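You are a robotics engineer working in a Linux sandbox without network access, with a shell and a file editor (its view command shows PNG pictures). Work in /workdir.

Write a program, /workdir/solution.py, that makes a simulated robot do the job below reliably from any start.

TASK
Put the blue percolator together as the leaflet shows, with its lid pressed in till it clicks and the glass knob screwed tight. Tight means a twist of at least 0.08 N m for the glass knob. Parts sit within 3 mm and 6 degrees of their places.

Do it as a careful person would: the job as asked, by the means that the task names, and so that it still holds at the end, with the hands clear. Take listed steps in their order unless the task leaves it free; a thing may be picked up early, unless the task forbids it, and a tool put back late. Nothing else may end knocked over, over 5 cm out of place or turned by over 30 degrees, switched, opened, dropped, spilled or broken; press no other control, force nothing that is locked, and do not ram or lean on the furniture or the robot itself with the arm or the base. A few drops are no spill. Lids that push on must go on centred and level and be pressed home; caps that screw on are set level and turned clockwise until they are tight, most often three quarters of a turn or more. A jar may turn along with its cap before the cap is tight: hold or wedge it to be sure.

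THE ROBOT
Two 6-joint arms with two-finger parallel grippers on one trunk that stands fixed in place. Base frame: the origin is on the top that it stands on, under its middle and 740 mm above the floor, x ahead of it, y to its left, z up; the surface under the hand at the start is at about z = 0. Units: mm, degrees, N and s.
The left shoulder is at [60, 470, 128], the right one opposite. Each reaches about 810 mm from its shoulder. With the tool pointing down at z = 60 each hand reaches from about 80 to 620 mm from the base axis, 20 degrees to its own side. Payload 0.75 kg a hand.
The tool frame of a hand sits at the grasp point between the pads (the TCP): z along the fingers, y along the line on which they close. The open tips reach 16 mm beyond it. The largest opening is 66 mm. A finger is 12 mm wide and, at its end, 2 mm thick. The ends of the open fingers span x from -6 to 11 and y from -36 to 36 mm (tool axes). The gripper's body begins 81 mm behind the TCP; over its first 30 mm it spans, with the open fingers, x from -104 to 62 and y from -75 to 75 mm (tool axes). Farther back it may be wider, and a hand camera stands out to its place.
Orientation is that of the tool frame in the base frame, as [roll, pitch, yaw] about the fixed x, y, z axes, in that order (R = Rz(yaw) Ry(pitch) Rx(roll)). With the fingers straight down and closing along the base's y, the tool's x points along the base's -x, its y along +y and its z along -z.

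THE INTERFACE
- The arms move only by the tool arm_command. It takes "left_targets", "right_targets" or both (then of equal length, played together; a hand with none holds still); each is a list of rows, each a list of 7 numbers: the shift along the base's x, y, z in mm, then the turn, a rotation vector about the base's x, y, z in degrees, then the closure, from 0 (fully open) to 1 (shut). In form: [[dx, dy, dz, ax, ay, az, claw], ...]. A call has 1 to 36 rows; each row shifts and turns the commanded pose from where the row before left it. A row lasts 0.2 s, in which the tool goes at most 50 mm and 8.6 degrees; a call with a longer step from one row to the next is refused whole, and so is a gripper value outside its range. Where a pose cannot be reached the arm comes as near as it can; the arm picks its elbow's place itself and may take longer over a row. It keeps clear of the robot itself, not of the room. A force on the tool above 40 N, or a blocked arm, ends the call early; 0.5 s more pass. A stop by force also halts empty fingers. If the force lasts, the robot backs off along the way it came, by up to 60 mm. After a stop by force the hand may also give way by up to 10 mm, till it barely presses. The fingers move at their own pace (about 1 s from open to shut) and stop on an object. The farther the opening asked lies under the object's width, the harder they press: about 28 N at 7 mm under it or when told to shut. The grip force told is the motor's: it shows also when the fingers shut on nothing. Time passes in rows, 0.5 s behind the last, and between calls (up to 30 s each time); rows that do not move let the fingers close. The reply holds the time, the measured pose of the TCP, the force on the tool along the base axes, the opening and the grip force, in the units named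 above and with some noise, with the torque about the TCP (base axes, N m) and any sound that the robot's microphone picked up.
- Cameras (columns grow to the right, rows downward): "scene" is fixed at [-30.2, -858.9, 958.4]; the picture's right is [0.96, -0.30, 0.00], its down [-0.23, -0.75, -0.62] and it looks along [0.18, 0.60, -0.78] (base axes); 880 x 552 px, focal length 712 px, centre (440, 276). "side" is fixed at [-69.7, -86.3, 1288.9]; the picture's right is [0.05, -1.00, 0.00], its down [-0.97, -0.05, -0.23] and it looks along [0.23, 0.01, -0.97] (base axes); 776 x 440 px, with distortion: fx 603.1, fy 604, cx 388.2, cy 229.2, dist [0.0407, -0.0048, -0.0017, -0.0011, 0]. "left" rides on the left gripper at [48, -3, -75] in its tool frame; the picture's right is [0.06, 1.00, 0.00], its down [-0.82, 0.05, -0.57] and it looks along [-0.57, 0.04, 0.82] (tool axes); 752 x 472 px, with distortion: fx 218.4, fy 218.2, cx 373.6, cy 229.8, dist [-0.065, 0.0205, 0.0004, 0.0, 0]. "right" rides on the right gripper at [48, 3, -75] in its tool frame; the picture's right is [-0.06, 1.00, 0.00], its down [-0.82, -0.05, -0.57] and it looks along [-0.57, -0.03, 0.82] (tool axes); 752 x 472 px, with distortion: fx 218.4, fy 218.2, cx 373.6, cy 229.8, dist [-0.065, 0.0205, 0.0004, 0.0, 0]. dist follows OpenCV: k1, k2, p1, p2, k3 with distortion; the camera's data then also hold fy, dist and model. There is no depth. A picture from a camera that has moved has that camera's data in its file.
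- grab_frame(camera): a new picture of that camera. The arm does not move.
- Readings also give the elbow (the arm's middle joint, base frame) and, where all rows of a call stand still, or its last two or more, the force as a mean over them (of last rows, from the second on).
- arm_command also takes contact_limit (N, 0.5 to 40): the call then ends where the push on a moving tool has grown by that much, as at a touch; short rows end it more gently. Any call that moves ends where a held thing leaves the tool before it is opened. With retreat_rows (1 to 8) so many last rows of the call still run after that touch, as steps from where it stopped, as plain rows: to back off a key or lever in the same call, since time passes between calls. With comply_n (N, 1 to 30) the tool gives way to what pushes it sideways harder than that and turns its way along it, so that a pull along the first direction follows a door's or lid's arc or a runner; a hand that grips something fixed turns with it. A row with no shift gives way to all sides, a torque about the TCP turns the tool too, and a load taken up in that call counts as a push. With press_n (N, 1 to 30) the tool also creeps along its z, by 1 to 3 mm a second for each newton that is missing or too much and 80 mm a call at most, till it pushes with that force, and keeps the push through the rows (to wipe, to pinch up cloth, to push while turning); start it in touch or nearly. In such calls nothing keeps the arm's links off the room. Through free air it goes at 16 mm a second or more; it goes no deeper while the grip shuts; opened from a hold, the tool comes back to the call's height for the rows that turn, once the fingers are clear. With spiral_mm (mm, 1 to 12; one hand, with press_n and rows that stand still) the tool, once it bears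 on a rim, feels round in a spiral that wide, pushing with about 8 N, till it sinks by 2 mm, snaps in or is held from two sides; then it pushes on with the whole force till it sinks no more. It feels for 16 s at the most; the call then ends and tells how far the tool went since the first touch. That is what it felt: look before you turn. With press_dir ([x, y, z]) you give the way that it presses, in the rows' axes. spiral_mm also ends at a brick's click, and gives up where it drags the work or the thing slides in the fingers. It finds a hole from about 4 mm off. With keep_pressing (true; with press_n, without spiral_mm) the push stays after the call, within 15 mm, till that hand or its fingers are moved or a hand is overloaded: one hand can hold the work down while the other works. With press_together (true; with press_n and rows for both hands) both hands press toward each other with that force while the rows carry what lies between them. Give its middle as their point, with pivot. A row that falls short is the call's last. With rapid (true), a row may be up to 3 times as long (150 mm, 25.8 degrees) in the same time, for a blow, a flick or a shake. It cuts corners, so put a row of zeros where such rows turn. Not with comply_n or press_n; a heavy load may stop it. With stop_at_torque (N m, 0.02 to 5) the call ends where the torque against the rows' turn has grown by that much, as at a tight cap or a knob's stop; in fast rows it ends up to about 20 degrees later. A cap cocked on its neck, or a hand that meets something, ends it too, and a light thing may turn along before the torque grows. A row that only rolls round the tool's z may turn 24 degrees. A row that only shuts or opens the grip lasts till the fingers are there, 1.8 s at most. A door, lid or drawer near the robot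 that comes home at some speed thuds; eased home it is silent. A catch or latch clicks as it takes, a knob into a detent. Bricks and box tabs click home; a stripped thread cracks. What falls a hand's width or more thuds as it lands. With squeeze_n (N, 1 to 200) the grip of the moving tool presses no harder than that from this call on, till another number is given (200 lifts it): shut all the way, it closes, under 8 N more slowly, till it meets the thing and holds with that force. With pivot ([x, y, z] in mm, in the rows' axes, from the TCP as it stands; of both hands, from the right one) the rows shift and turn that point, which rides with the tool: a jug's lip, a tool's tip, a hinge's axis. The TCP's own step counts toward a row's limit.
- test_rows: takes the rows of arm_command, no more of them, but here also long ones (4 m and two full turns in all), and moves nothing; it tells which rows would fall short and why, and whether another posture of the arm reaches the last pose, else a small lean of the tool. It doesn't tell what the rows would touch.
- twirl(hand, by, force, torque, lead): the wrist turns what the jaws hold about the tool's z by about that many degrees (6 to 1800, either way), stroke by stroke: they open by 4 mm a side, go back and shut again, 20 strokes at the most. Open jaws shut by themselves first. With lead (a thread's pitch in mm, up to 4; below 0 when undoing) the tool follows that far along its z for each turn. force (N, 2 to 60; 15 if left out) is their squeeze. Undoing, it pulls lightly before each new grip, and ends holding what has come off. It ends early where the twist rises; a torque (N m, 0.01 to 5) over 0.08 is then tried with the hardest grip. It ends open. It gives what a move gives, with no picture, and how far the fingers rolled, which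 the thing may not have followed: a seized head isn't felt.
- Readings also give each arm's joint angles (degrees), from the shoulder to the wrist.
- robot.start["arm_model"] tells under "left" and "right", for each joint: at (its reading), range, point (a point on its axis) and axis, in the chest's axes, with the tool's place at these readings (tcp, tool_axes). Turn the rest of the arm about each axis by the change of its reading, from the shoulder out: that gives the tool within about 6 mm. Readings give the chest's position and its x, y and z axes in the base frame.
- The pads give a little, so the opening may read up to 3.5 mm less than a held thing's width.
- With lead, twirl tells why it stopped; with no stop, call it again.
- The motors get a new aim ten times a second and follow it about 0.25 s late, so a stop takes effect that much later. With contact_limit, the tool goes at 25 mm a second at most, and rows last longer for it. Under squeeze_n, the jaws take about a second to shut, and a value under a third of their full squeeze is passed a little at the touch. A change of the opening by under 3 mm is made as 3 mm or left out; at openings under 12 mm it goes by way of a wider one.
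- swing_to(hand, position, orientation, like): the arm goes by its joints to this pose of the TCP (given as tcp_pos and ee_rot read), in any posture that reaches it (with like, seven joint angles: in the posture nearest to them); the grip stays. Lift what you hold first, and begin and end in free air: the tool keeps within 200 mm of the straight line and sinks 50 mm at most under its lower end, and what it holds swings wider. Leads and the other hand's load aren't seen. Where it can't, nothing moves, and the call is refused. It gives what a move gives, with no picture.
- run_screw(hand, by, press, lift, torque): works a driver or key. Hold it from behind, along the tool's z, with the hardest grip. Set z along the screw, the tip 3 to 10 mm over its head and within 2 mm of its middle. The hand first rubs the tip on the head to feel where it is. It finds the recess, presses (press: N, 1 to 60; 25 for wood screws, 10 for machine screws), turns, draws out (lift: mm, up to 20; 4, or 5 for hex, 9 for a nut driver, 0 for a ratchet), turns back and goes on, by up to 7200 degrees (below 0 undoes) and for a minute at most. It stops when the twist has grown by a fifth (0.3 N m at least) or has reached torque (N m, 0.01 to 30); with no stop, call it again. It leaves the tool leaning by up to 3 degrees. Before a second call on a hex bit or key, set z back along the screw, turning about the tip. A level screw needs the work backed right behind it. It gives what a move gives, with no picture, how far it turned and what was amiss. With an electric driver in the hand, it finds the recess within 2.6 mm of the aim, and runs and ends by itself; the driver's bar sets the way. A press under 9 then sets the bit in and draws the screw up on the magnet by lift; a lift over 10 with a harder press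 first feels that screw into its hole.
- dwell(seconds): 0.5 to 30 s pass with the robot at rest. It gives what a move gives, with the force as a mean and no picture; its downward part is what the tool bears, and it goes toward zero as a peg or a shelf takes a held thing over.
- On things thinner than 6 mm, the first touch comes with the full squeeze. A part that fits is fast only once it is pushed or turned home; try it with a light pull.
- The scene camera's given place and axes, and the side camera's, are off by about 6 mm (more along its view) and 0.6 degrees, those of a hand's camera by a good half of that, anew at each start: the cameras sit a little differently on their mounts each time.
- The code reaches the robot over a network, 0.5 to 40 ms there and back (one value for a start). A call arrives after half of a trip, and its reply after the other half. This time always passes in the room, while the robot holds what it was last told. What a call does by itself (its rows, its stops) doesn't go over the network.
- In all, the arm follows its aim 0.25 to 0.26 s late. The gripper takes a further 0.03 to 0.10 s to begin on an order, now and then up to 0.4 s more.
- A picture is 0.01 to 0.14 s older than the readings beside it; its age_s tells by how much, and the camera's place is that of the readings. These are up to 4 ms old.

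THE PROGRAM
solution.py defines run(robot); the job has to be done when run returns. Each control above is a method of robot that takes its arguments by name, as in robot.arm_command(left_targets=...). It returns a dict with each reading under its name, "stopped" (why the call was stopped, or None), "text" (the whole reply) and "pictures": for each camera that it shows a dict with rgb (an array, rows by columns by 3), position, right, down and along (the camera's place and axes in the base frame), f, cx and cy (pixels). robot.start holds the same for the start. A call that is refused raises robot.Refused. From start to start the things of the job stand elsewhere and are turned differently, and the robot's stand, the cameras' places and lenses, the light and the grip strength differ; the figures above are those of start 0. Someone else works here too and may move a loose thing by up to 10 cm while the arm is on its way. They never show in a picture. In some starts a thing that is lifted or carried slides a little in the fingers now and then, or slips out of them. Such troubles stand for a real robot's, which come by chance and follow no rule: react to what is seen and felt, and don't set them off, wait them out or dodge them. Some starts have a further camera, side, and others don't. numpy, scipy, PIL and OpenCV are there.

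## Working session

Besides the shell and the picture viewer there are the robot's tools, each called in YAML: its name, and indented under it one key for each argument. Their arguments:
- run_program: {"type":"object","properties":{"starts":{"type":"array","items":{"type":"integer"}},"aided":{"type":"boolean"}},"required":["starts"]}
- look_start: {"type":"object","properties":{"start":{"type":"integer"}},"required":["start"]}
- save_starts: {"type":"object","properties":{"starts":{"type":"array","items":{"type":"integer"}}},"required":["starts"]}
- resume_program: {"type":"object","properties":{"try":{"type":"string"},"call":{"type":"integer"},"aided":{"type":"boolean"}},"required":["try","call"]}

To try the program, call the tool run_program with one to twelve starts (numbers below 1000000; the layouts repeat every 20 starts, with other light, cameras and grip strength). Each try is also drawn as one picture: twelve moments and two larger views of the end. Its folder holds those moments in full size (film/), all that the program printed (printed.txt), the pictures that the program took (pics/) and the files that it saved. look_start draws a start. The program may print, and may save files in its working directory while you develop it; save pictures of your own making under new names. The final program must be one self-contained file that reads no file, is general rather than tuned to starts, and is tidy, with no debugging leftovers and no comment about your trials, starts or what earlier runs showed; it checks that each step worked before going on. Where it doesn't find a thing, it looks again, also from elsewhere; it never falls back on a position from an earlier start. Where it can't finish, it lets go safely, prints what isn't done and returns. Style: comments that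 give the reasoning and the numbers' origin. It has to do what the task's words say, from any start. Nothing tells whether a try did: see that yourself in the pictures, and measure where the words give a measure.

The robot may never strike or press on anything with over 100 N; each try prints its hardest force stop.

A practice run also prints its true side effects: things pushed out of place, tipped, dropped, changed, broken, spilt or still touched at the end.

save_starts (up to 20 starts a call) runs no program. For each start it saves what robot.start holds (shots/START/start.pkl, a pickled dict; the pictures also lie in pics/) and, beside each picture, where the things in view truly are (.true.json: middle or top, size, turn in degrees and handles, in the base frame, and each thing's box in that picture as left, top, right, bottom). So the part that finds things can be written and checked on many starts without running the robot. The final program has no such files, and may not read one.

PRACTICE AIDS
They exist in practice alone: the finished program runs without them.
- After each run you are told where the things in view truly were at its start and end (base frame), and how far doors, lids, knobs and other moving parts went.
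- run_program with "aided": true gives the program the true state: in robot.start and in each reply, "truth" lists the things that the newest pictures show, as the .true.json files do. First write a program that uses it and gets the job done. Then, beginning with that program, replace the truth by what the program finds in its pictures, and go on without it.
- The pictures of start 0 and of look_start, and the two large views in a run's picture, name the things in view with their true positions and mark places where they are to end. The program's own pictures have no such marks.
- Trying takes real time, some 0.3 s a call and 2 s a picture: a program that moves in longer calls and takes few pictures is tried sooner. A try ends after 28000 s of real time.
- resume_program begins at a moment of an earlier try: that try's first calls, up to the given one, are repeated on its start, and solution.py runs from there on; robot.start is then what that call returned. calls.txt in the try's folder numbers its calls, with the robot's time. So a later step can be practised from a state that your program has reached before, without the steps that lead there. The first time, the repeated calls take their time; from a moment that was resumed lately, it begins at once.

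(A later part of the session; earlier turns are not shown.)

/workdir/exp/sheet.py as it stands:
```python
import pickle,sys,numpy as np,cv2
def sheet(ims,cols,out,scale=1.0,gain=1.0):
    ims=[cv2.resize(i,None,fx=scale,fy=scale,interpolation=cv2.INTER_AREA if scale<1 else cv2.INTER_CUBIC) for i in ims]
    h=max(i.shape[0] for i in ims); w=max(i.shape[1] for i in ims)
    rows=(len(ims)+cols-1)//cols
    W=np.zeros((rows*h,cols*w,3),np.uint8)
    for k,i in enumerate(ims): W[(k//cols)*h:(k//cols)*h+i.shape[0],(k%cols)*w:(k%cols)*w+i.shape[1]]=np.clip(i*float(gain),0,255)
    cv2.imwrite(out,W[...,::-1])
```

View /workdir/tmp/a.png

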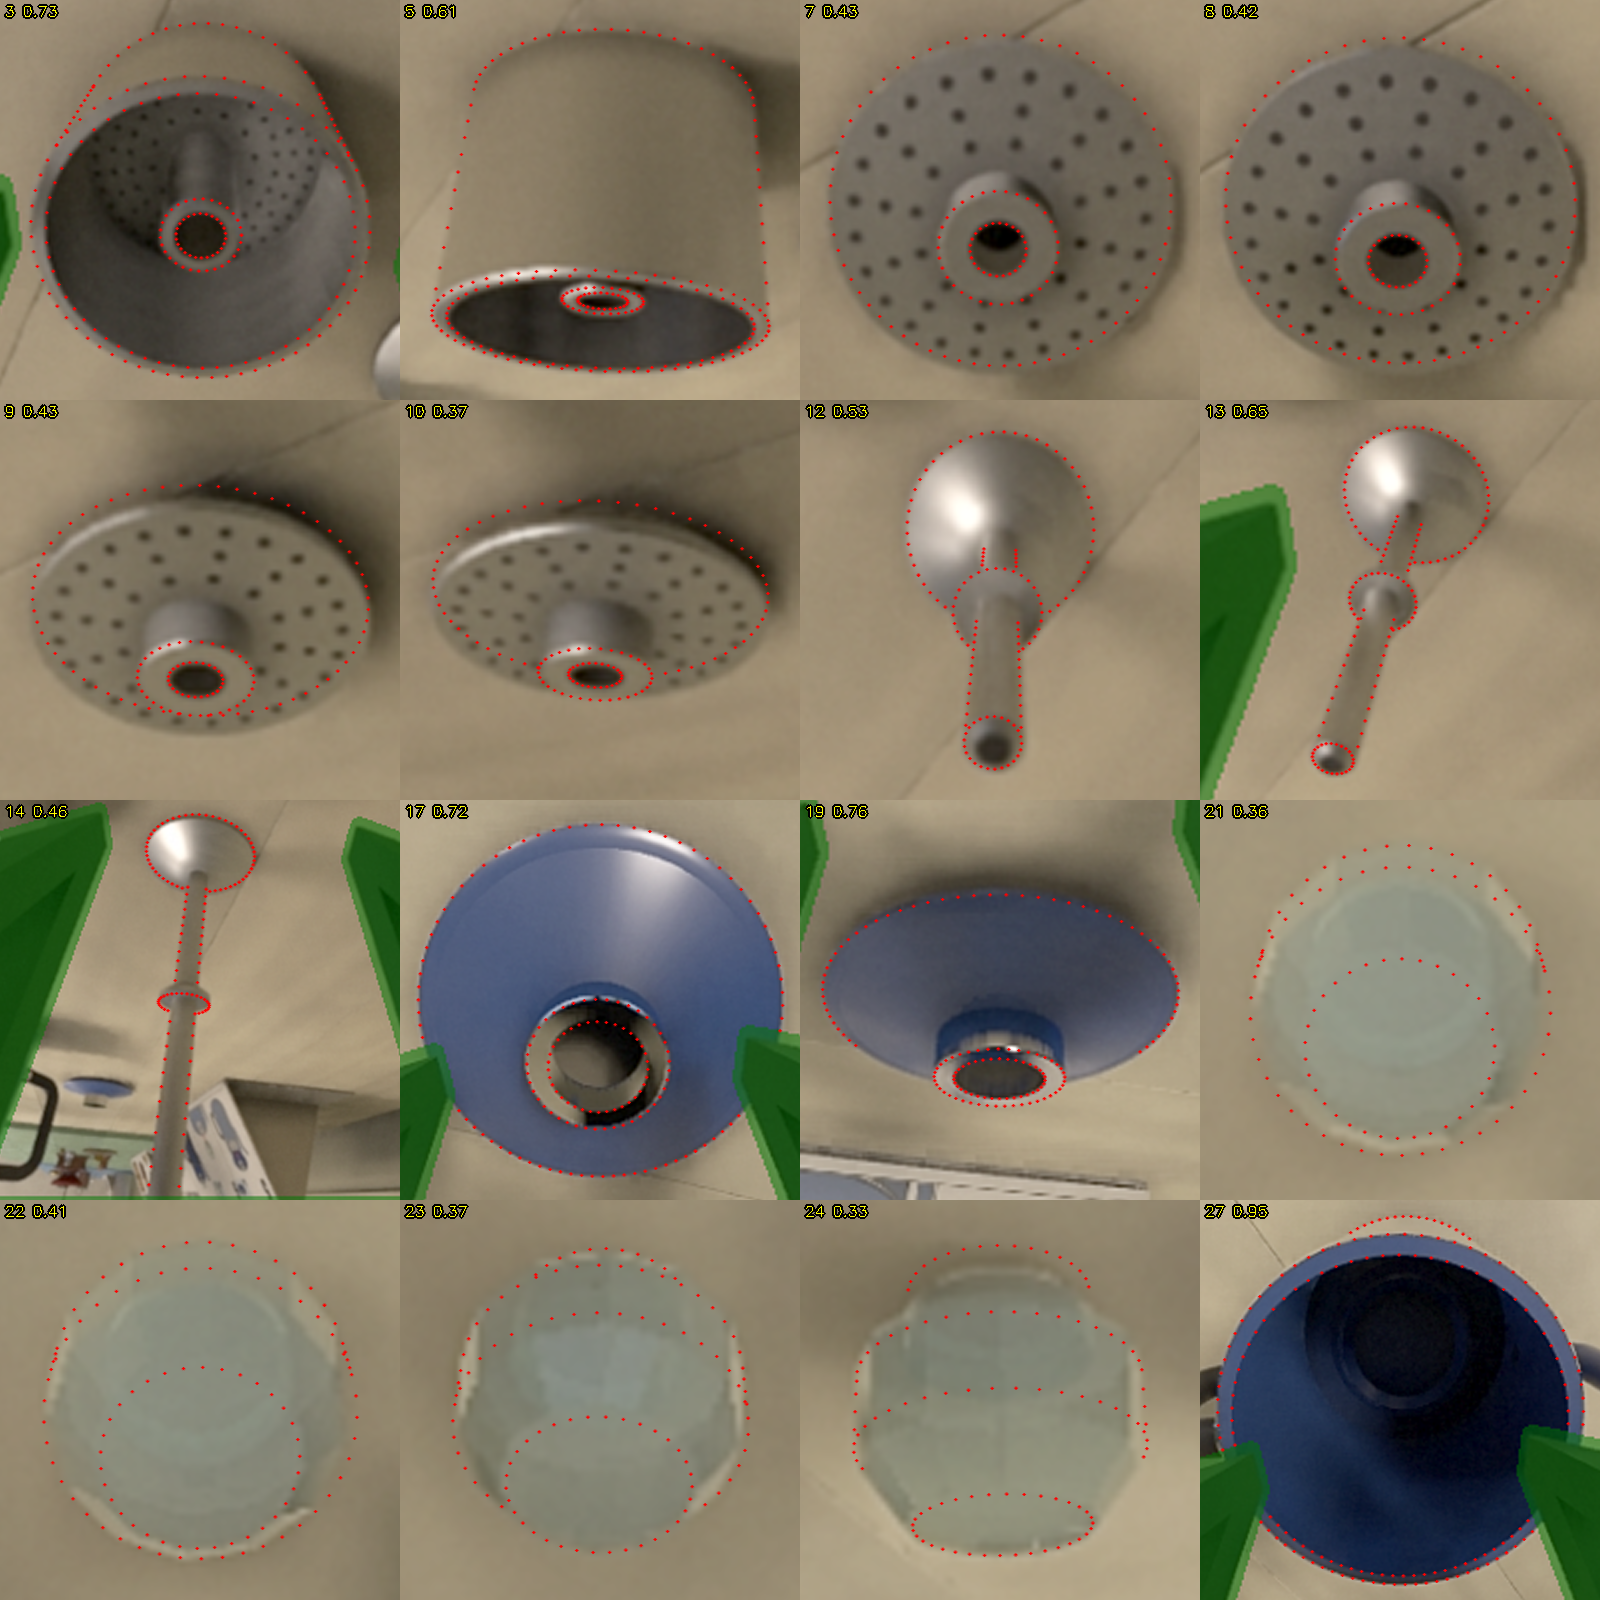

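```bash
cd /workdir && ls -la . src dev exp && cat src/a_base.py
```

```text
.:
total 48
drwxr-xr-x 10 agent agent 4096 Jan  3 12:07 .
drwxr-xr-x 22 root  root  4096 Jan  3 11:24 ..
drwxr-xr-x  2 agent agent 4096 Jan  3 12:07 dev
drwxr-xr-x  2 agent agent 4096 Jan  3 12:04 exp
drwxr-xr-x  2 agent agent 4096 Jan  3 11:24 pics
drwxr-xr-x 19 agent agent 4096 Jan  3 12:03 runs
drwxr-xr-x 42 agent agent 4096 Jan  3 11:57 shots
-rw-r--r--  1 agent agent 2736 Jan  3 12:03 solution.py
drwxr-xr-x  2 agent agent 4096 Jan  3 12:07 src
drwxr-xr-x  3 agent agent 4096 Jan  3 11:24 start0
drwxr-xr-x  2 agent agent 4096 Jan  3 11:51 tmp

dev:
total 16
drwxr-xr-x  2 agent agent 4096 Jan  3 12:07 .
drwxr-xr-x 10 agent agent 4096 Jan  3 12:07 ..
-rw-r--r--  1 agent agent 1978 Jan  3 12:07 off.py
-rw-r--r--  1 agent agent  872 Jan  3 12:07 t1.py

exp:
total 80
drwxr-xr-x  2 agent agent 4096 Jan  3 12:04 .
drwxr-xr-x 10 agent agent 4096 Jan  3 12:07 ..
-rw-r--r--  1 agent agent 8374 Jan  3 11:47 ba.py
-rw-r--r--  1 agent agent 3170 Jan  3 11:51 cal.py
-rw-r--r--  1 agent agent  468 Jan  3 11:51 cal2.py
-rw-r--r--  1 agent agent 2236 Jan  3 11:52 cal3.py
-rw-r--r--  1 agent agent 2230 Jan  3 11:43 e1.py
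-rw-r--r--  1 agent agent 1373 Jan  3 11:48 e2.py
-rw-r--r--  1 agent agent  645 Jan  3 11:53 e3.py
-rw-r--r--  1 agent agent  668 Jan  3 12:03 e4.py
-rw-r--r--  1 agent agent 4015 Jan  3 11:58 fing.py
-rw-r--r--  1 agent agent 2297 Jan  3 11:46 geo.py
-rw-r--r--  1 agent agent 1444 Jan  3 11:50 kin.py
-rw-r--r--  1 agent agent  776 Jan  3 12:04 lf.py
-rw-r--r--  1 agent agent 2068 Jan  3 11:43 lib0.py
-rw-r--r--  1 agent agent  625 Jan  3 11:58 mast.py
-rw-r--r--  1 agent agent  882 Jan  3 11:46 ov.py
-rw-r--r--  1 agent agent  506 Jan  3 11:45 sheet.py

src:
total 36
drwxr-xr-x  2 agent agent  4096 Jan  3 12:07 .
drwxr-xr-x 10 agent agent  4096 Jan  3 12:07 ..
-rw-r--r--  1 agent agent 10748 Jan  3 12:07 a_base.py
-rw-r--r--  1 agent agent 14768 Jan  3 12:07 b_vision.py
"""Puts the blue percolator together: stem, basket, spreader plate, lid, glass knob.

The bores of basket and plate clear the stem by about half a millimetre, while the arms'
readings are off by millimetres and degrees. So every picture of a hand camera is matched
with the outlines of the round parts, and one Kalman filter learns from the matches both
where the parts are and how each arm's readings err. All moves are aimed with what it learnt.

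Units: mm, degrees, N. A pose is a 4 x 4 matrix, in the base frame unless said otherwise.
"""
import itertools

import cv2
import numpy as np


class Failed(Exception):
    """A step can't be finished."""


# ---------------------------------------------------------------- geometry

UP = np.array([0.0, 0.0, 1.0])
norm = np.linalg.norm


def turn(v):
    """The matrix of a rotation vector."""
    return cv2.Rodrigues(np.radians(np.array(v, float)))[0]


def turn_of(R):
    """The rotation vector of a matrix (cv2.Rodrigues rounds small turns to zero)."""
    v = np.array([R[2, 1] - R[1, 2], R[0, 2] - R[2, 0], R[1, 0] - R[0, 1]]) / 2
    sin, cos = norm(v), (np.trace(R) - 1) / 2
    if cos < -0.99:
        return np.degrees(cv2.Rodrigues(np.ascontiguousarray(R))[0].ravel())
    return np.degrees(v * (np.arctan2(sin, cos) / sin if sin > 1e-12 else 1.0))


def pose(place=(0, 0, 0), R=None):
    T = np.eye(4)
    T[:3, 3] = place
    if R is not None:
        T[:3, :3] = R
    return T


def nudged(T, d):
    """T shifted by d[:3] and turned about its own origin by d[3:], both in the outer axes."""
    return pose(T[:3, 3] + d[:3], turn(d[3:]) @ T[:3, :3])


def gap_between(A, B):
    """The d for which nudged(A, d) is B."""
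    return np.r_[B[:3, 3] - A[:3, 3], turn_of(B[:3, :3] @ A[:3, :3].T)]


def shifted(T, x=0.0, y=0.0, z=0.0):
    return pose(T[:3, 3] + [x, y, z], T[:3, :3])


def inverse(T):
    return pose(-T[:3, 3] @ T[:3, :3], T[:3, :3].T)


def carried(T, points):
    return np.asarray(points, float) @ T[:3, :3].T + T[:3, 3]


def way(heading):
    return np.array([np.cos(np.radians(heading)), np.sin(np.radians(heading)), 0.0])


def heading_of(v):
    return float(np.degrees(np.arctan2(v[1], v[0])))


def lean_of(T):
    """How far the z axis of T is from pointing up."""
    return float(np.degrees(np.arccos(np.clip(T[2, 2], -1, 1))))


def downward(heading, tilt=0.0):
    """The tool pointing down, its camera looking along heading; tilt swings the fingers ahead."""
    return turn([0, 0, heading]) @ turn([0, -tilt, 0]) @ np.diag([-1.0, 1.0, -1.0])


def nearest_rotation(M):
    u, _, v = np.linalg.svd(M)
    return u @ v


# ---------------------------------------------------------------- the parts

class Shape:
    """A part that is round about its z axis, with its foot at z = 0.

    profile: its section as (r, z) corners; rings: the corners that show as sharp edges;
    flanks: stretches of the section whose silhouette shows.
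    """

    def __init__(self, profile, rings, flanks=()):
        self.profile = np.array(profile, float)
        self.rings, self.flanks = rings, flanks
        self.radius, self.height = self.profile.max(0)

    def outline(self, eye):
        """Points and tangents of the edges that are seen from eye (all in the part's frame)."""
        points, tangents = [], []
        for r, z in self.rings:
            a = np.linspace(0, 2 * np.pi, int(20 + 1.4 * r), endpoint=False)
            points.append(np.c_[r * np.cos(a), r * np.sin(a), np.full(len(a), z)])
            tangents.append(np.c_[-np.sin(a), np.cos(a), np.zeros(len(a))])
        for (r0, z0), (r1, z1) in self.flanks:
            slope = (r1 - r0) / (z1 - z0)
            grazing = (r0 + slope * (eye[2] - z0)) / max(np.hypot(eye[0], eye[1]), 1e-6)
            z = np.linspace(z0, z1, int(4 + (z1 - z0) / 5))[1:-1]
            r = r0 + slope * (z - z0)
            for sign in (1, -1) if abs(grazing) < 0.97 else ():
                a = np.arctan2(eye[1], eye[0]) + sign * np.arccos(grazing)
                points.append(np.c_[r * np.cos(a), r * np.sin(a), z])
                tangents.append(np.tile([slope * np.cos(a), slope * np.sin(a), 1], (len(z), 1)))
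        points, tangents = np.vstack(points), np.vstack(tangents)
        seen = ~self.hides(points, eye)
        return points[seen], tangents[seen]

    def hides(self, points, eye, swell=-0.05):
        """Which points lie behind this part's surface, taken swell mm wider, as seen from eye."""
        length = norm(eye - points, axis=1)
        x, y, z = points.T
        dx, dy, dz = (eye - points).T / length
        hit = np.zeros(len(points), bool)
        with np.errstate(divide="ignore", invalid="ignore"):
            for (r0, z0), (r1, z1) in zip(self.profile, self.profile[1:]):
                if z0 == z1:
                    t = (z0 - z) / dz
                    r = np.hypot(x + t * dx, y + t * dy)
                    hit |= (t > 0.8) & (t < length) & (r > min(r0, r1)) & (r < max(r0, r1) + swell)
                    continue
                slope = (r1 - r0) / (z1 - z0)
                r, dr = r0 + swell + slope * (z - z0), slope * dz
                a, b, c = dx * dx + dy * dy - dr * dr, x * dx + y * dy - r * dr, x * x + y * y - r * r
                root = np.sqrt(b * b - a * c)
                for t in ((-b - root) / a, (-b + root) / a):
                    hit |= (t > 0.8) & (t < length) & ((z + t * dz - z0) * (z + t * dz - z1) < 0)
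        return hit


# Overall sizes are the parts' own; the other figures were measured in close pictures.
SHAPES = {
    "pot": Shape([(0, 0), (55, 0), (55, 3), (47.4, 135), (43.8, 135), (51, 4), (0, 4)],
                 [(55, 3), (47.5, 135), (43.8, 135)], [((55, 3), (47.2, 128))]),
    "stem": Shape([(0, 0), (25, 0), (25, 3), (4, 16), (4, 71), (8.8, 71), (8.8, 74.6), (4, 74.6),
                   (4, 135), (0, 135)],
                  [(25, 3), (8.8, 74.6), (4, 135)], [((4, 18), (4, 70)), ((4, 77), (4, 134))]),
    "basket": Shape([(4.6, 0), (30, 0), (30, 45), (27.4, 45), (27.4, 2), (7.5, 2), (7.5, 40),
                     (4.6, 40), (4.6, 0)],
                    [(30, 0), (30, 45), (27.4, 45), (7.5, 40), (4.6, 40)], [((30, 0), (30, 45))]),
    "plate": Shape([(4.7, 0), (31, 0), (31, 3), (10, 4), (10, 18), (4.7, 18), (4.7, 0)],
                   [(31, 3), (10, 18), (4.7, 18)]),
    "lid": Shape([(0, 0), (43.3, 0), (43.3, 6), (48.5, 6), (48.5, 8), (16.8, 20), (16.8, 28),
                  (11.75, 28), (11.75, 18)],
                 [(48.5, 7.8), (16.8, 28), (11.75, 28)]),
    "knob": Shape([(0, 0), (11, 0), (11, 7), (16.7, 12), (16.7, 21), (10, 30), (0, 30)],
                  [(11, 0), (16.7, 12), (16.7, 21), (10, 30)], [((16.7, 12), (16.7, 21))]),
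}


class Fingers:
    """The two fingers in the tool frame, measured in the hand cameras' pictures."""

    # Straight edges of one finger's silhouette: from, to, number of points. y counts from the pad.
    EDGES = [((5.0, 0.0, 16.55), (0.6, -0.05, 16.5), 5),
             ((-2.05, 0.28, 13.0), (-23.6, 6.25, -46.1), 24),
             ((9.56, 3.54, 13.1), (14.9, 14.9, -13.6), 16)]
    # Corners of two hulls that cover a finger in the picture: its blade and its root.
    HULLS = [[(10.3, 0, 16.5), (-0.8, 0, 16.5), (9, 2.5, 16.5), (-27, 7, -53), (19, 24, -34),
              (20, 5, -40), (-20, 24, -60)],
             [(24, 5, -38), (22, 30, -37), (22, 90, -37), (30, 90, -70), (-27, 7, -53), (-5, 7, -90),
              (-5, 90, -90)]]

    def __init__(self, gap):
        self.sides = [lambda p, s=s: (np.array(p, float) + [0, gap / 2, 0]) * [1, s, 1] for s in (1, -1)]

    def outline(self, eye):
        lines = [(side(a), side(b), n) for side in self.sides for a, b, n in self.EDGES]
        return (np.vstack([np.linspace(a, b, n) for a, b, n in lines]),
                np.vstack([np.tile(b - a, (n, 1)) for a, b, n in lines]))

    def hulls(self):
        return [side(hull) for side in self.sides for hull in self.HULLS]


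# ---------------------------------------------------------------- the arms' kinematics

# From robot.start["arm_model"]: the shoulders, the elbow's offset and the links' lengths.
SHOULDER = {"left": np.array([60.0, 470.0, 128.0]), "right": np.array([60.0, -470.0, 128.0])}
ELBOW_OFFSET, UPPER_ARM, FOREARM, HAND = 59.55, 300.0, 300.0, 199.8

# What the readings miss, as standard deviations: the joints' zeros (the wrist's err most), the
# shoulder's place and tilt, three link lengths, three sags, the camera's place and turn on its mount.
ARM_ERRORS = np.array([1.0, 1.0, 1.2, 2.5, 1.8, 2.5, 2.0, 2.0, 2.0, 0.6, 0.6, 1.0, 1.0, 0.8,
                       0.5, 0.4, 0.3, 3.5, 3.0, 4.0, 0.3, 0.3, 0.3])
MOUNT = slice(17, 23)


def joints_for(side, tool):
    """The six joint angles, elbow up, that put the tool there."""
    wrist = tool[:3, 3] - HAND * tool[:3, 2] - SHOULDER[side]
    upper, span = np.hypot(ELBOW_OFFSET, UPPER_ARM), norm(wrist)
    crook = np.arctan2(ELBOW_OFFSET, UPPER_ARM)
    bend = np.arccos(np.clip((span**2 - upper**2 - FOREARM**2) / (2 * upper * FOREARM), -1, 1))
    rise = np.arccos(np.clip((span**2 + upper**2 - FOREARM**2) / (2 * span * upper), -1, 1))
    q = np.degrees([np.arctan2(wrist[1], wrist[0]),
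                    np.arctan2(np.hypot(*wrist[:2]), wrist[2]) - rise - crook, bend + crook])
    M = (turn([0, 0, q[0]]) @ turn([0, q[1] + q[2], 0])).T @ tool[:3, :3]
    return np.r_[q, np.degrees([np.arctan2(M[1, 2], M[0, 2]), np.arccos(np.clip(M[2, 2], -1, 1)),
                                np.arctan2(M[2, 1], -M[2, 0])])]


def tool_at(side, q, e=np.zeros(len(ARM_ERRORS))):
    """The tool's pose at joint angles q, for an arm with the errors e."""
    upper, fore, hand = np.sin(np.radians([q[1] + 11, q[1] + q[2], q[1] + q[2] + q[4]]))
    q = q + e[:6] + [0, e[14] * (upper + fore), e[15] * fore, 0, e[16] * hand, 0]
    R = turn([e[9], e[10], 0]) @ turn([0, 0, q[0]]) @ turn([0, q[1], 0])
    place = SHOULDER[side] + e[6:9] + R @ [ELBOW_OFFSET, 0, UPPER_ARM + e[11]]
    R = R @ turn([0, q[2], 0])
    place = place + R[:, 2] * (FOREARM + e[12])
    R = R @ turn([0, 0, q[3]]) @ turn([0, q[4], 0]) @ turn([0, 0, q[5]])
    return pose(place + R[:, 2] * (HAND + e[13]), R)


def in_reach(side, tool, spare=0.0):
    """Whether the arm gets there, short of full stretch and some degrees inside its joints' ranges."""
    q = joints_for(side, tool)
    span = norm(tool[:3, 3] - HAND * tool[:3, 2] - SHOULDER[side])
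    return (span < 598 - spare and abs(q[0]) < 165 and -95 < q[1] < 66 and q[2] < 170
            and abs(q[3]) < 80 and 15 < q[4] < 121 and abs(q[5]) < 160)


def read_pose(reply, side):
    roll, pitch, yaw = reply[side + "_ee_rot"]
    return pose(reply[side + "_tcp_pos"], turn([0, 0, yaw]) @ turn([0, pitch, 0]) @ turn([roll, 0, 0]))
```

```bash
cd /workdir && cat src/b_vision.py && cat dev/off.py dev/t1.py && cat exp/lib0.py exp/e4.py
```

```text
# ---------------------------------------------------------------- pictures

def camera_pose(picture):
    axes = np.array([picture["right"], picture["down"], picture["along"]], float).T
    return pose(picture["position"], nearest_rotation(axes))


def edge_field(image, floor):
    """Edge strength (0 to 1) and direction at each pixel, as the cosine and sine of twice its angle.

    Doubling the angle makes light-to-dark and dark-to-light alike, which polished metal needs,
    and lets clutter average to nothing. Slopes under floor count little.
    """
    gx = cv2.Sobel(image, cv2.CV_32F, 1, 0, scale=1 / 8)
    gy = cv2.Sobel(image, cv2.CV_32F, 0, 1, scale=1 / 8)
    xx, yy, xy = (cv2.transform(g, np.ones((1, 3))) for g in (gx * gx, gy * gy, gx * gy))
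    scale = floor**2 + cv2.dilate(xx + yy, np.ones((3, 3)))
    return cv2.merge([(xx - yy) / scale, 2 * xy / scale])


def sample(image, pixels, how=cv2.INTER_LINEAR):
    return cv2.remap(image, np.asarray(pixels, np.float32), None, how)


class Shot:
    """One picture. Of a hand camera, it also keeps the arm's joint angles and the fingers' gap."""

    def __init__(self, picture, side=None, mount=None, gap=66.0):
        self.side, self.mount, self.gap = side, mount, gap
        self.rgb = np.asarray(picture["rgb"])[..., :3]
        self.told = camera_pose(picture)
        self.focus = np.array([picture["f"], picture.get("fy", picture["f"])], float)
        self.middle = np.array([picture["cx"], picture["cy"]], float)
        self.lens = np.array(picture.get("dist", np.zeros(5)), float)
        if side:
            self.joints = joints_for(side, self.told @ inverse(mount))
        # The root evens out the grain between the pot's dark inside and the bright table.
        self.image = cv2.GaussianBlur(np.sqrt(self.rgb.astype(np.float32) + 4), (0, 0), 0.6)
        slopes = norm(self.image[:170:3, 2::3] - self.image[:170:3, :-2:3], axis=2) / 2
        self.floor = max(0.1, 2.5 * float(np.median(slopes)))
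        self.edges = edge_field(self.image, self.floor)
        self.free = np.ones(self.rgb.shape[:2], np.uint8)

    def pixels(self, points):
        """Where points of the camera's frame show; those behind it land outside the picture."""
        x, y = (points[..., i] / np.maximum(points[..., 2], 1e-3) for i in (0, 1))
        k1, k2, p1, p2, k3 = self.lens
        r = np.minimum(x * x + y * y, 6.0)
        gain = 1 + r * (k1 + r * (k2 + r * k3))
        bent = [x * gain + 2 * p1 * x * y + p2 * (r + 2 * x * x),
                y * gain + 2 * p2 * x * y + p1 * (r + 2 * y * y)]
        return np.clip(np.stack(bent, -1) * self.focus + self.middle, -3000, 3000)

    def cover(self, corners, margin=3):
        """Marks the picture of a convex body (corners in the camera's frame) as of no use."""
        a, b = np.triu_indices(len(corners), 1)
        points = np.linspace(corners[a], corners[b], 12).reshape(-1, 3)
        points = points[points[:, 2] > 0.3 * norm(points[:, :2], axis=1)]
        if len(points) > 2:
            hull = cv2.convexHull(np.round(self.pixels(points)).astype(np.int32))
            cv2.fillConvexPoly(self.free, hull, 0)
            cv2.polylines(self.free, [hull], True, 0, 2 * margin)

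    def is_free(self, pixels):
        return sample(self.free, pixels.reshape(-1, 1, 2), cv2.INTER_NEAREST).ravel() > 0


class Match:
    """An outline fitted to a picture.

    The part is expected at `seen_at` (camera frame) nudged by `mean`, with covariance `spread`.
    The result is the nudge `shift`, its covariance `cov`, the `share` of the outline that
    lies on an edge of the picture, and the `count` of outline points that were in view.
    """

    def __init__(self, shot, shape, seen_at, mean, spread, in_view, start=None):
        self.shot, self.shape, self.seen_at, self.in_view = shot, shape, seen_at, in_view
        self.mean, self.spread, self.firmness = mean, spread, np.linalg.inv(spread)
        self.shift, self.cov, self.share, self.count, self.worth = mean, spread, 0.0, 0, -np.inf
        self.surprise = 0.0
        for shift in self.search() if start is None else [start]:
            self.refine(shift)

    def project(self, shift):
        """The outline's pixels, their normals, and how the pixels move with the nudge."""
        T = nudged(self.seen_at, shift)
        points, tangents = self.shape.outline(inverse(T)[:3, 3])
        points, tangents = carried(T, points), tangents @ T[:3, :3].T
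        pixels = self.shot.pixels(points)
        keep = self.in_view(points, pixels)
        points, tangents, pixels = points[keep], tangents[keep], pixels[keep]
        slope = np.stack([self.shot.pixels(points + d) - pixels for d in 0.01 * np.eye(3)], -1) / 0.01
        along = np.einsum("nij,nj->ni", slope, tangents)
        normals = along[:, ::-1] * [-1, 1] / np.maximum(norm(along, axis=1), 1e-9)[:, None]
        swing = np.stack([np.cross(axis, points - T[:3, 3]) for axis in np.radians(np.eye(3))], -1)
        return pixels, normals, np.concatenate([slope, slope @ swing], -1)

    def search(self):
        """Starts for refine: random nudges, in narrowing rounds on ever sharper edge fields."""
        pixels, _, slope = self.project(self.mean)
        if len(pixels) < 12:
            return []
        root = np.linalg.cholesky(self.spread)
        reach = np.sqrt(((slope @ root) ** 2).sum((1, 2)).mean())
        dice = np.random.default_rng(0)
        starts, width = [self.mean], 1.4
        while reach * width > 0.8:
            blur = max(0.6, reach * width / 9)
            field = cv2.GaussianBlur(self.shot.edges, (0, 0), blur)
            found = []
            for start in starts:
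                pixels, normals, slope = self.project(start)
                if len(pixels) < 12:
                    continue
                steps = dice.normal(size=(2400 // len(starts), 6)) @ root.T * width
                steps[0] = 0
                values = sample(field, pixels + np.einsum("nij,kj->kni", slope, steps, optimize=True))
                doubled = np.c_[normals[:, 0] ** 2 - normals[:, 1] ** 2, 2 * normals.prod(1)]
                off = start + steps - self.mean
                cost = ((off @ self.firmness) * off).sum(1)
                scores = (values * doubled).sum(2).mean(1) * (1 - np.minimum(cost / 150, 0.5))
                found += [(scores[k], start + steps[k]) for k in np.argsort(-scores)[:30]]
            # Rival starts are kept apart, since a rim's inner edge also fits its outer one.
            starts = []
            for _, shift in sorted(found, key=lambda f: -f[0]):
                if len(starts) < 4 and all(np.sqrt(((slope @ (shift - s)) ** 2).sum(1).mean()) > 2.5 * blur
                                           for s in starts):
                    starts.append(shift)
            width /= 2.5
            if not starts:
                break
        return starts

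    def offsets(self, pixels, normals, window):
        """Along each normal, the offset of the likeliest edge in the window, and its weight."""
        steps = np.arange(-window - 1.5, window + 1.6, 0.5)
        lines = pixels[:, None] + steps[:, None] * normals[:, None]
        tangents = 0.8 * normals[:, None, ::-1] * [-1, 1]
        values = sum(sample(self.shot.image, lines + k * tangents, cv2.INTER_CUBIC) for k in (-1, 0, 1)) / 3
        rise = norm(values[:, 2:] - values[:, :-2], axis=2)
        left, mid, right = rise[:, :-2], rise[:, 1:-1], rise[:, 2:]
        place = steps[2:-2] + 0.25 * (left - right) / np.minimum(left - 2 * mid + right, -1e-6)
        strength = mid**2 / (mid**2 + (2 * self.shot.floor) ** 2) * ((mid > left) & (mid >= right))
        best = (strength * np.exp(-np.minimum((place / window) ** 2, 20) * 1.5)).argmax(1)
        rows = np.arange(len(pixels))
        return np.clip(place[rows, best], -9, 9), strength[rows, best]

    def refine(self, shift):
        """Robust least squares on the edges' offsets; keeps the result if it is the best so far."""
        for window in (3.0, 2.0, 2.0, 1.5, 1.5, 1.5):
            pixels, normals, slope = self.project(shift)
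            if len(pixels) < 12:
                return
            offsets, strength = self.offsets(pixels, normals, window)
            rows = np.einsum("ni,nij->nj", normals, slope)
            # Neighbours on an edge err alike, so all count as 25 free points good to 0.3 px.
            weight = strength / (1 + (3.5 * offsets / window) ** 2) * min(1, 25 / len(pixels)) / 0.3**2
            cov = np.linalg.inv(self.firmness + (rows.T * weight) @ rows)
            shift = shift + cov @ (rows.T @ (weight * offsets) - self.firmness @ (shift - self.mean))
        doubled = np.c_[normals[:, 0] ** 2 - normals[:, 1] ** 2, 2 * normals.prod(1)]
        aligned = (sample(self.shot.edges, pixels[:, None])[:, 0] * doubled).sum(1)
        share = float(np.mean(np.exp(-(offsets / 0.9) ** 2) * np.clip(aligned / 0.6, 0, 1) * (strength > 0)))
        surprise = float((shift - self.mean) @ self.firmness @ (shift - self.mean))
        if share - surprise / 250 > self.worth:
            self.shift, self.cov, self.share, self.count = shift, cov, share, len(pixels)
            self.surprise, self.worth = surprise, share - surprise / 250


# ---------------------------------------------------------------- what the robot believes

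class World:
    """One Kalman filter over both arms' errors and the poses of the parts.

    A part's six numbers nudge its `anchor`: a pose in the base frame, or in the tool frame
    of its `holder`.
    """

    def __init__(self):
        sizes = {"left": len(ARM_ERRORS), "right": len(ARM_ERRORS), **dict.fromkeys(SHAPES, 6)}
        ends = np.cumsum(list(sizes.values()))
        self.slots = {name: np.arange(end - sizes[name], end) for name, end in zip(sizes, ends)}
        self.x = np.zeros(ends[-1])
        self.P = np.diag(np.r_[ARM_ERRORS, ARM_ERRORS, np.ones(6 * len(SHAPES))] ** 2)
        self.anchor, self.holder = {}, {}

    def put(self, name, T, sd, holder=None):
        """Starts a part's estimate anew at T, with these standard deviations."""
        slot = self.slots[name]
        self.x[slot], self.P[slot], self.P[:, slot] = 0, 0, 0
        self.P[slot, slot] = np.square(sd)
        self.anchor[name], self.holder[name] = T, holder

    def doubt(self, name, sd):
        """Widens the estimate of a part, or of an arm's errors."""
        self.P[self.slots[name], self.slots[name]] += np.square(sd)

    def forget(self, name):
        self.anchor.pop(name, None)
        self.holder.pop(name, None)

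    def where(self, name, x=None):
        """A part's pose, in the tool frame if it is held."""
        return nudged(self.anchor[name], (self.x if x is None else x)[self.slots[name]])

    def true_tool(self, side, read):
        return tool_at(side, joints_for(side, read), self.x[self.slots[side]])

    def reading_for(self, side, tool):
        """What the arm reads when its tool truly is at this pose."""
        read = tool
        for _ in range(4):
            read = nudged(read, gap_between(self.true_tool(side, read), tool))
        return read

    def seen_from(self, shot, name=None, x=None):
        """A part's pose in the camera's frame; "tool" gives the tool's, no name the base's."""
        if not shot.side:
            return inverse(shot.told)
        x = self.x if x is None else x
        errors = x[self.slots[shot.side]]
        T = inverse(nudged(shot.mount, errors[MOUNT]))
        if name == "tool":
            return T
        if self.holder.get(name) != shot.side:
            T = T @ inverse(tool_at(shot.side, shot.joints, errors))
        return T if name is None else T @ self.where(name, x)

    def mask_fingers(self, shot):
        shot.free[:] = 1
        shot.free[:4] = shot.free[:, :4] = shot.free[:, -4:] = 0
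        shot.free[405:] = 0  # the gripper's body fills the rows below
        for hull in Fingers(shot.gap).hulls():
            shot.cover(carried(self.seen_from(shot, "tool"), hull))

    def unhidden(self, shot, name):
        """A test of points (camera frame) for being hidden by the fingers or by another part."""
        others = [(SHAPES[n], inverse(self.seen_from(shot, n))) for n in self.anchor
                  if n != name and self.holder[n] in (None, shot.side)]

        def in_view(points, pixels):
            keep = shot.is_free(pixels) if len(points) else np.zeros(0, bool)
            for shape, T in others:
                near = carried(T, points)
                # Only a part whose bounding ball some ray meets is worth the full test.
                ray = (near - T[:3, 3]) / norm(points, axis=1)[:, None]
                miss = norm(np.cross(ray, UP * shape.height / 2 - T[:3, 3]), axis=1)
                if (miss < np.hypot(shape.radius, shape.height / 2) + 2).any():
                    keep &= ~(shape.hides(near, T[:3, 3], 1.0) | shape.hides(near, T[:3, 3], -1.0))
            return keep
        return in_view

    def match(self, shot, name):
        """Fits a part ("tool": the fingers) to a shot. Nothing is learnt until `accept`."""
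        if name == "tool":
            shape, in_view = Fingers(shot.gap), lambda points, pixels: np.ones(len(points), bool)
        else:
            shape, in_view = SHAPES[name], self.unhidden(shot, name)
        used = np.r_[self.slots[shot.side], self.slots.get(name, [])].astype(int)
        # The readings' own noise and what the error model leaves over, as a nudge of the camera.
        noise = np.diag([0.03] * 3 + [0.01] * 3 if name == "tool" or self.holder[name]
                        else [0.18] * 3 + [0.05] * 3) ** 2
        x, last = self.x, None
        for _ in range(3):
            T = self.seen_from(shot, name, x)
            A = np.zeros((6, len(x)))
            for i in used:
                A[:, i] = gap_between(T, self.seen_from(shot, name, x + 0.01 * (np.arange(len(x)) == i))) / 0.01
            lever = np.eye(6)
            lever[:3, 3:] = np.radians(np.cross(np.eye(3), T[:3, 3]).T)
            spread = A @ self.P @ A.T + lever @ noise @ lever.T
            found = Match(shot, shape, T, A @ (self.x - x), spread, in_view,
                          None if last is None else gap_between(T, last))
            gain = self.P @ A.T @ found.firmness
            x = self.x + gain @ (found.shift - found.mean)
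            last = nudged(T, found.shift)
            # The error model is linear only over small corrections: after a large one, once more.
            if found.count == 0 or (norm(found.shift[:3]) < 3 and norm(found.shift[3:]) < 1):
                break
        found.x, found.P = x, self.P - gain @ (spread - found.cov) @ gain.T
        return found

    def accept(self, found):
        self.x, self.P = found.x, (found.P + found.P.T) / 2


# offline helpers
import sys,glob,pickle,time,os
os.environ.setdefault('OMP_NUM_THREADS','1'); os.environ.setdefault('OPENBLAS_NUM_THREADS','1')
sys.path.insert(0,'/workdir/exp')
exec(compile(''.join(open(f).read() for f in sorted(glob.glob('/workdir/src/*.py'))),'all_src','exec'))
from sheet import sheet
np.set_printoptions(precision=2,suppress=True,linewidth=200)
NAMES={'percolator pot':'pot','pump stem':'stem','percolator basket':'basket','spreader plate':'plate','percolator lid':'lid','glass knob':'knob','leaflet':'leaflet'}
def load(run):
    L=pickle.load(open(f'/workdir/runs/{run}/log.pkl','rb')); M={}
    for sd in ('left','right'):
        A=[inverse(read_pose(l['state'],sd))@camera_pose(l['pictures'][sd]) for l in L if sd in l['pictures']]
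        if A: A=np.mean(A,0); M[sd]=pose(A[:3,3],nearest_rotation(A[:3,:3]))
    S=[]
    for l in L:
        c=list(l['pictures'])[0]
        s=Shot(l['pictures'][c],c,M[c],l['state'][c+'_finger_gap']) if c in M else Shot(l['pictures'][c]); s.tag=l['tag']; S.append(s)
    T={NAMES[t['name']]:t for l in L for t in l.get('truth',[])}
    return S,T
def draw(shot,ms,crop=None,zoom=3,gam=.7,mask=False):
    im=((shot.rgb/255)**gam*255).astype(np.uint8)
    if mask: im[shot.free==0]=im[shot.free==0]//2+np.array([0,60,0],np.uint8)
    P=[m.project(m.shift)[0] for m in ms]
    if crop is None and sum(map(len,P)):
        A=np.vstack(P); c=(A.min(0)+A.max(0))/2; h=max(np.ptp(A,axis=0).max()/2+8,24); crop=(c[0]-h,c[1]-h,2*h,2*h); zoom=200/h
    if crop is None: crop=(176,0,400,400); zoom=1
    x0,y0,w,h=crop
    out=cv2.warpAffine(im,np.array([[zoom,0,-x0*zoom],[0,zoom,-y0*zoom]],float),(int(round(w*zoom)),int(round(h*zoom))),flags=cv2.INTER_CUBIC)
    for p in P:
        for q in p: cv2.circle(out,tuple(np.round((q-[x0,y0])*zoom*16).astype(int)),16,(255,0,0),-1,cv2.LINE_AA,4)
    return out
def label(im,t):
    cv2.putText(im,t,(4,16),0,.5,(0,0,0),3); cv2.putText(im,t,(4,16),0,.5,(255,255,0),1); return im
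exec(open('/workdir/dev/off.py').read())
S,T=load('003_start8'); W=World(); out=[]
for n in SHAPES: W.put(n,pose([*T[n]['centre'][:2],0]),[10,10,.05,.02,.02,.01])
for i,s in enumerate(S):
    t0=time.time(); m=W.match(s,'tool'); 
    if m.share>.5 and i in(0,1,15,16): W.accept(m)
    W.mask_fingers(s); txt='%d fing %.2f'%(i,m.share)
    for n in SHAPES:
        if norm(W.seen_from(s,n)[:3,3])>380: continue
        m=W.match(s,n)
        if m.count>40:
            txt+=' | %s %.2f n%d s%.0f'%(n,m.share,m.count,m.surprise)
            if m.share>.35: W.accept(m)
            if n in s.tag and i in (3,5,7,8,9,10,12,13,14,17,19,21,22,23,24,27): out.append(label(draw(s,[m],mask=True),'%d %.2f'%(i,m.share)))
    print(txt,'%.2fs'%(time.time()-t0))
for n in SHAPES: print(n,W.x[W.slots[n]][:2])
for n in ('left','right'): print(W.x[W.slots[n]])
sheet(out,4,'tmp/a.png')
import numpy as np, pickle, time, os, sys
from scipy.spatial.transform import Rotation as Rot
LOG=[]
def rpy(v): return Rot.from_euler('xyz',v,degrees=True).as_matrix()
def rv(v): return Rot.from_rotvec(np.array(v,float),degrees=True).as_matrix()
SH={'left':np.array([60,470.]),'right':np.array([60,-470.])}
def down(yaw,tilt=0):
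    # yaw: heading of the camera's view; tilt>0 swings the fingers outward
    return rv([0,0,yaw])@rv([0,-tilt,0])@np.diag([-1.,1,-1])
def head(side,p):
    d=np.array(p[:2])-SH[side]; return np.degrees(np.arctan2(d[1],d[0]))
def strip(r):
    o={k:v for k,v in r.items() if k!='pictures'}
    o['pictures']={c:dict(p) for c,p in r.get('pictures',{}).items()}
    return o
class Arm:
    def __init__(s,robot,side):
        s.r=robot; s.side=side; s.last=robot.start
        s.p,s.R=s.read(); s.claw=0.0
        if s.last[side+'_finger_gap']<64: s.claw=1.0
    def read(s):
        return np.array(s.last[s.side+'_tcp_pos']),rpy(s.last[s.side+'_ee_rot'])
    def rows(s,rows,**kw):
        s.last=s.r.arm_command(**{s.side+'_targets':[[float(x) for x in r] for r in rows]},**kw)
        if s.last['stopped']: print('STOP',s.last['text'])
        return s.last
    def move(s,p,R=None,claw=None,step=30,hold=0,**kw):
        R=s.R if R is None else R
        if claw is not None: s.claw=claw
        d=np.array(p,float)-s.p; w=Rot.from_matrix(R@s.R.T).as_rotvec(degrees=True)
        n=int(max(1,np.ceil(np.linalg.norm(d)/step),np.ceil(np.linalg.norm(w)/8)))
        rows=[[*(d/n),*(w/n),s.claw]]*n+[[0]*6+[s.claw]]*hold
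        for i in range(0,len(rows),36): s.rows(rows[i:i+36],**kw)
        s.p=np.array(p,float); s.R=R
        q,Q=s.read()
        return q-s.p,Rot.from_matrix(Q@R.T).as_rotvec(degrees=True)
    def snap(s,tag,cam=None):
        r=s.r.grab_frame(camera=cam or s.side)
        o=strip(r); o['tag']=tag; o['cmd']=(s.p.copy(),s.R.copy()); o['side']=s.side; o['state']=strip({k:v for k,v in s.last.items() if k!='pictures'})
        LOG.append(o); return r
def dump(name='log.pkl'):
    pickle.dump(LOG,open(name,'wb'))
def run(robot):
    L,R=Arm(robot,'left'),Arm(robot,'right')
    for a in (L,R): a.move([*a.p[:2],a.p[2]+40]) if a.p[2]<300 else None
    for a in (L,R): a.move([300,SH[a.side][1],330],down(0))
    for a,poses in ((L,[((330,330,320),0,15),((260,300,330),0,-10),((150,200,330),-30,-20),((260,120,320),-60,0)]),(R,[((280,-560,330),0,-10),((280,-380,330),0,15),((180,-260,330),30,-20),((270,-140,320),60,0)])):
        for p,yaw,tilt in poses:
            e=a.move(p,down(yaw,tilt),step=45,hold=1); a.snap('survey')
            if abs(e[0]).max()>8: print(p,e,a.last['text'])
        a.move([300,SH[a.side][1],330],down(0),step=45)
    a.snap('scene','scene')
    dump()
```

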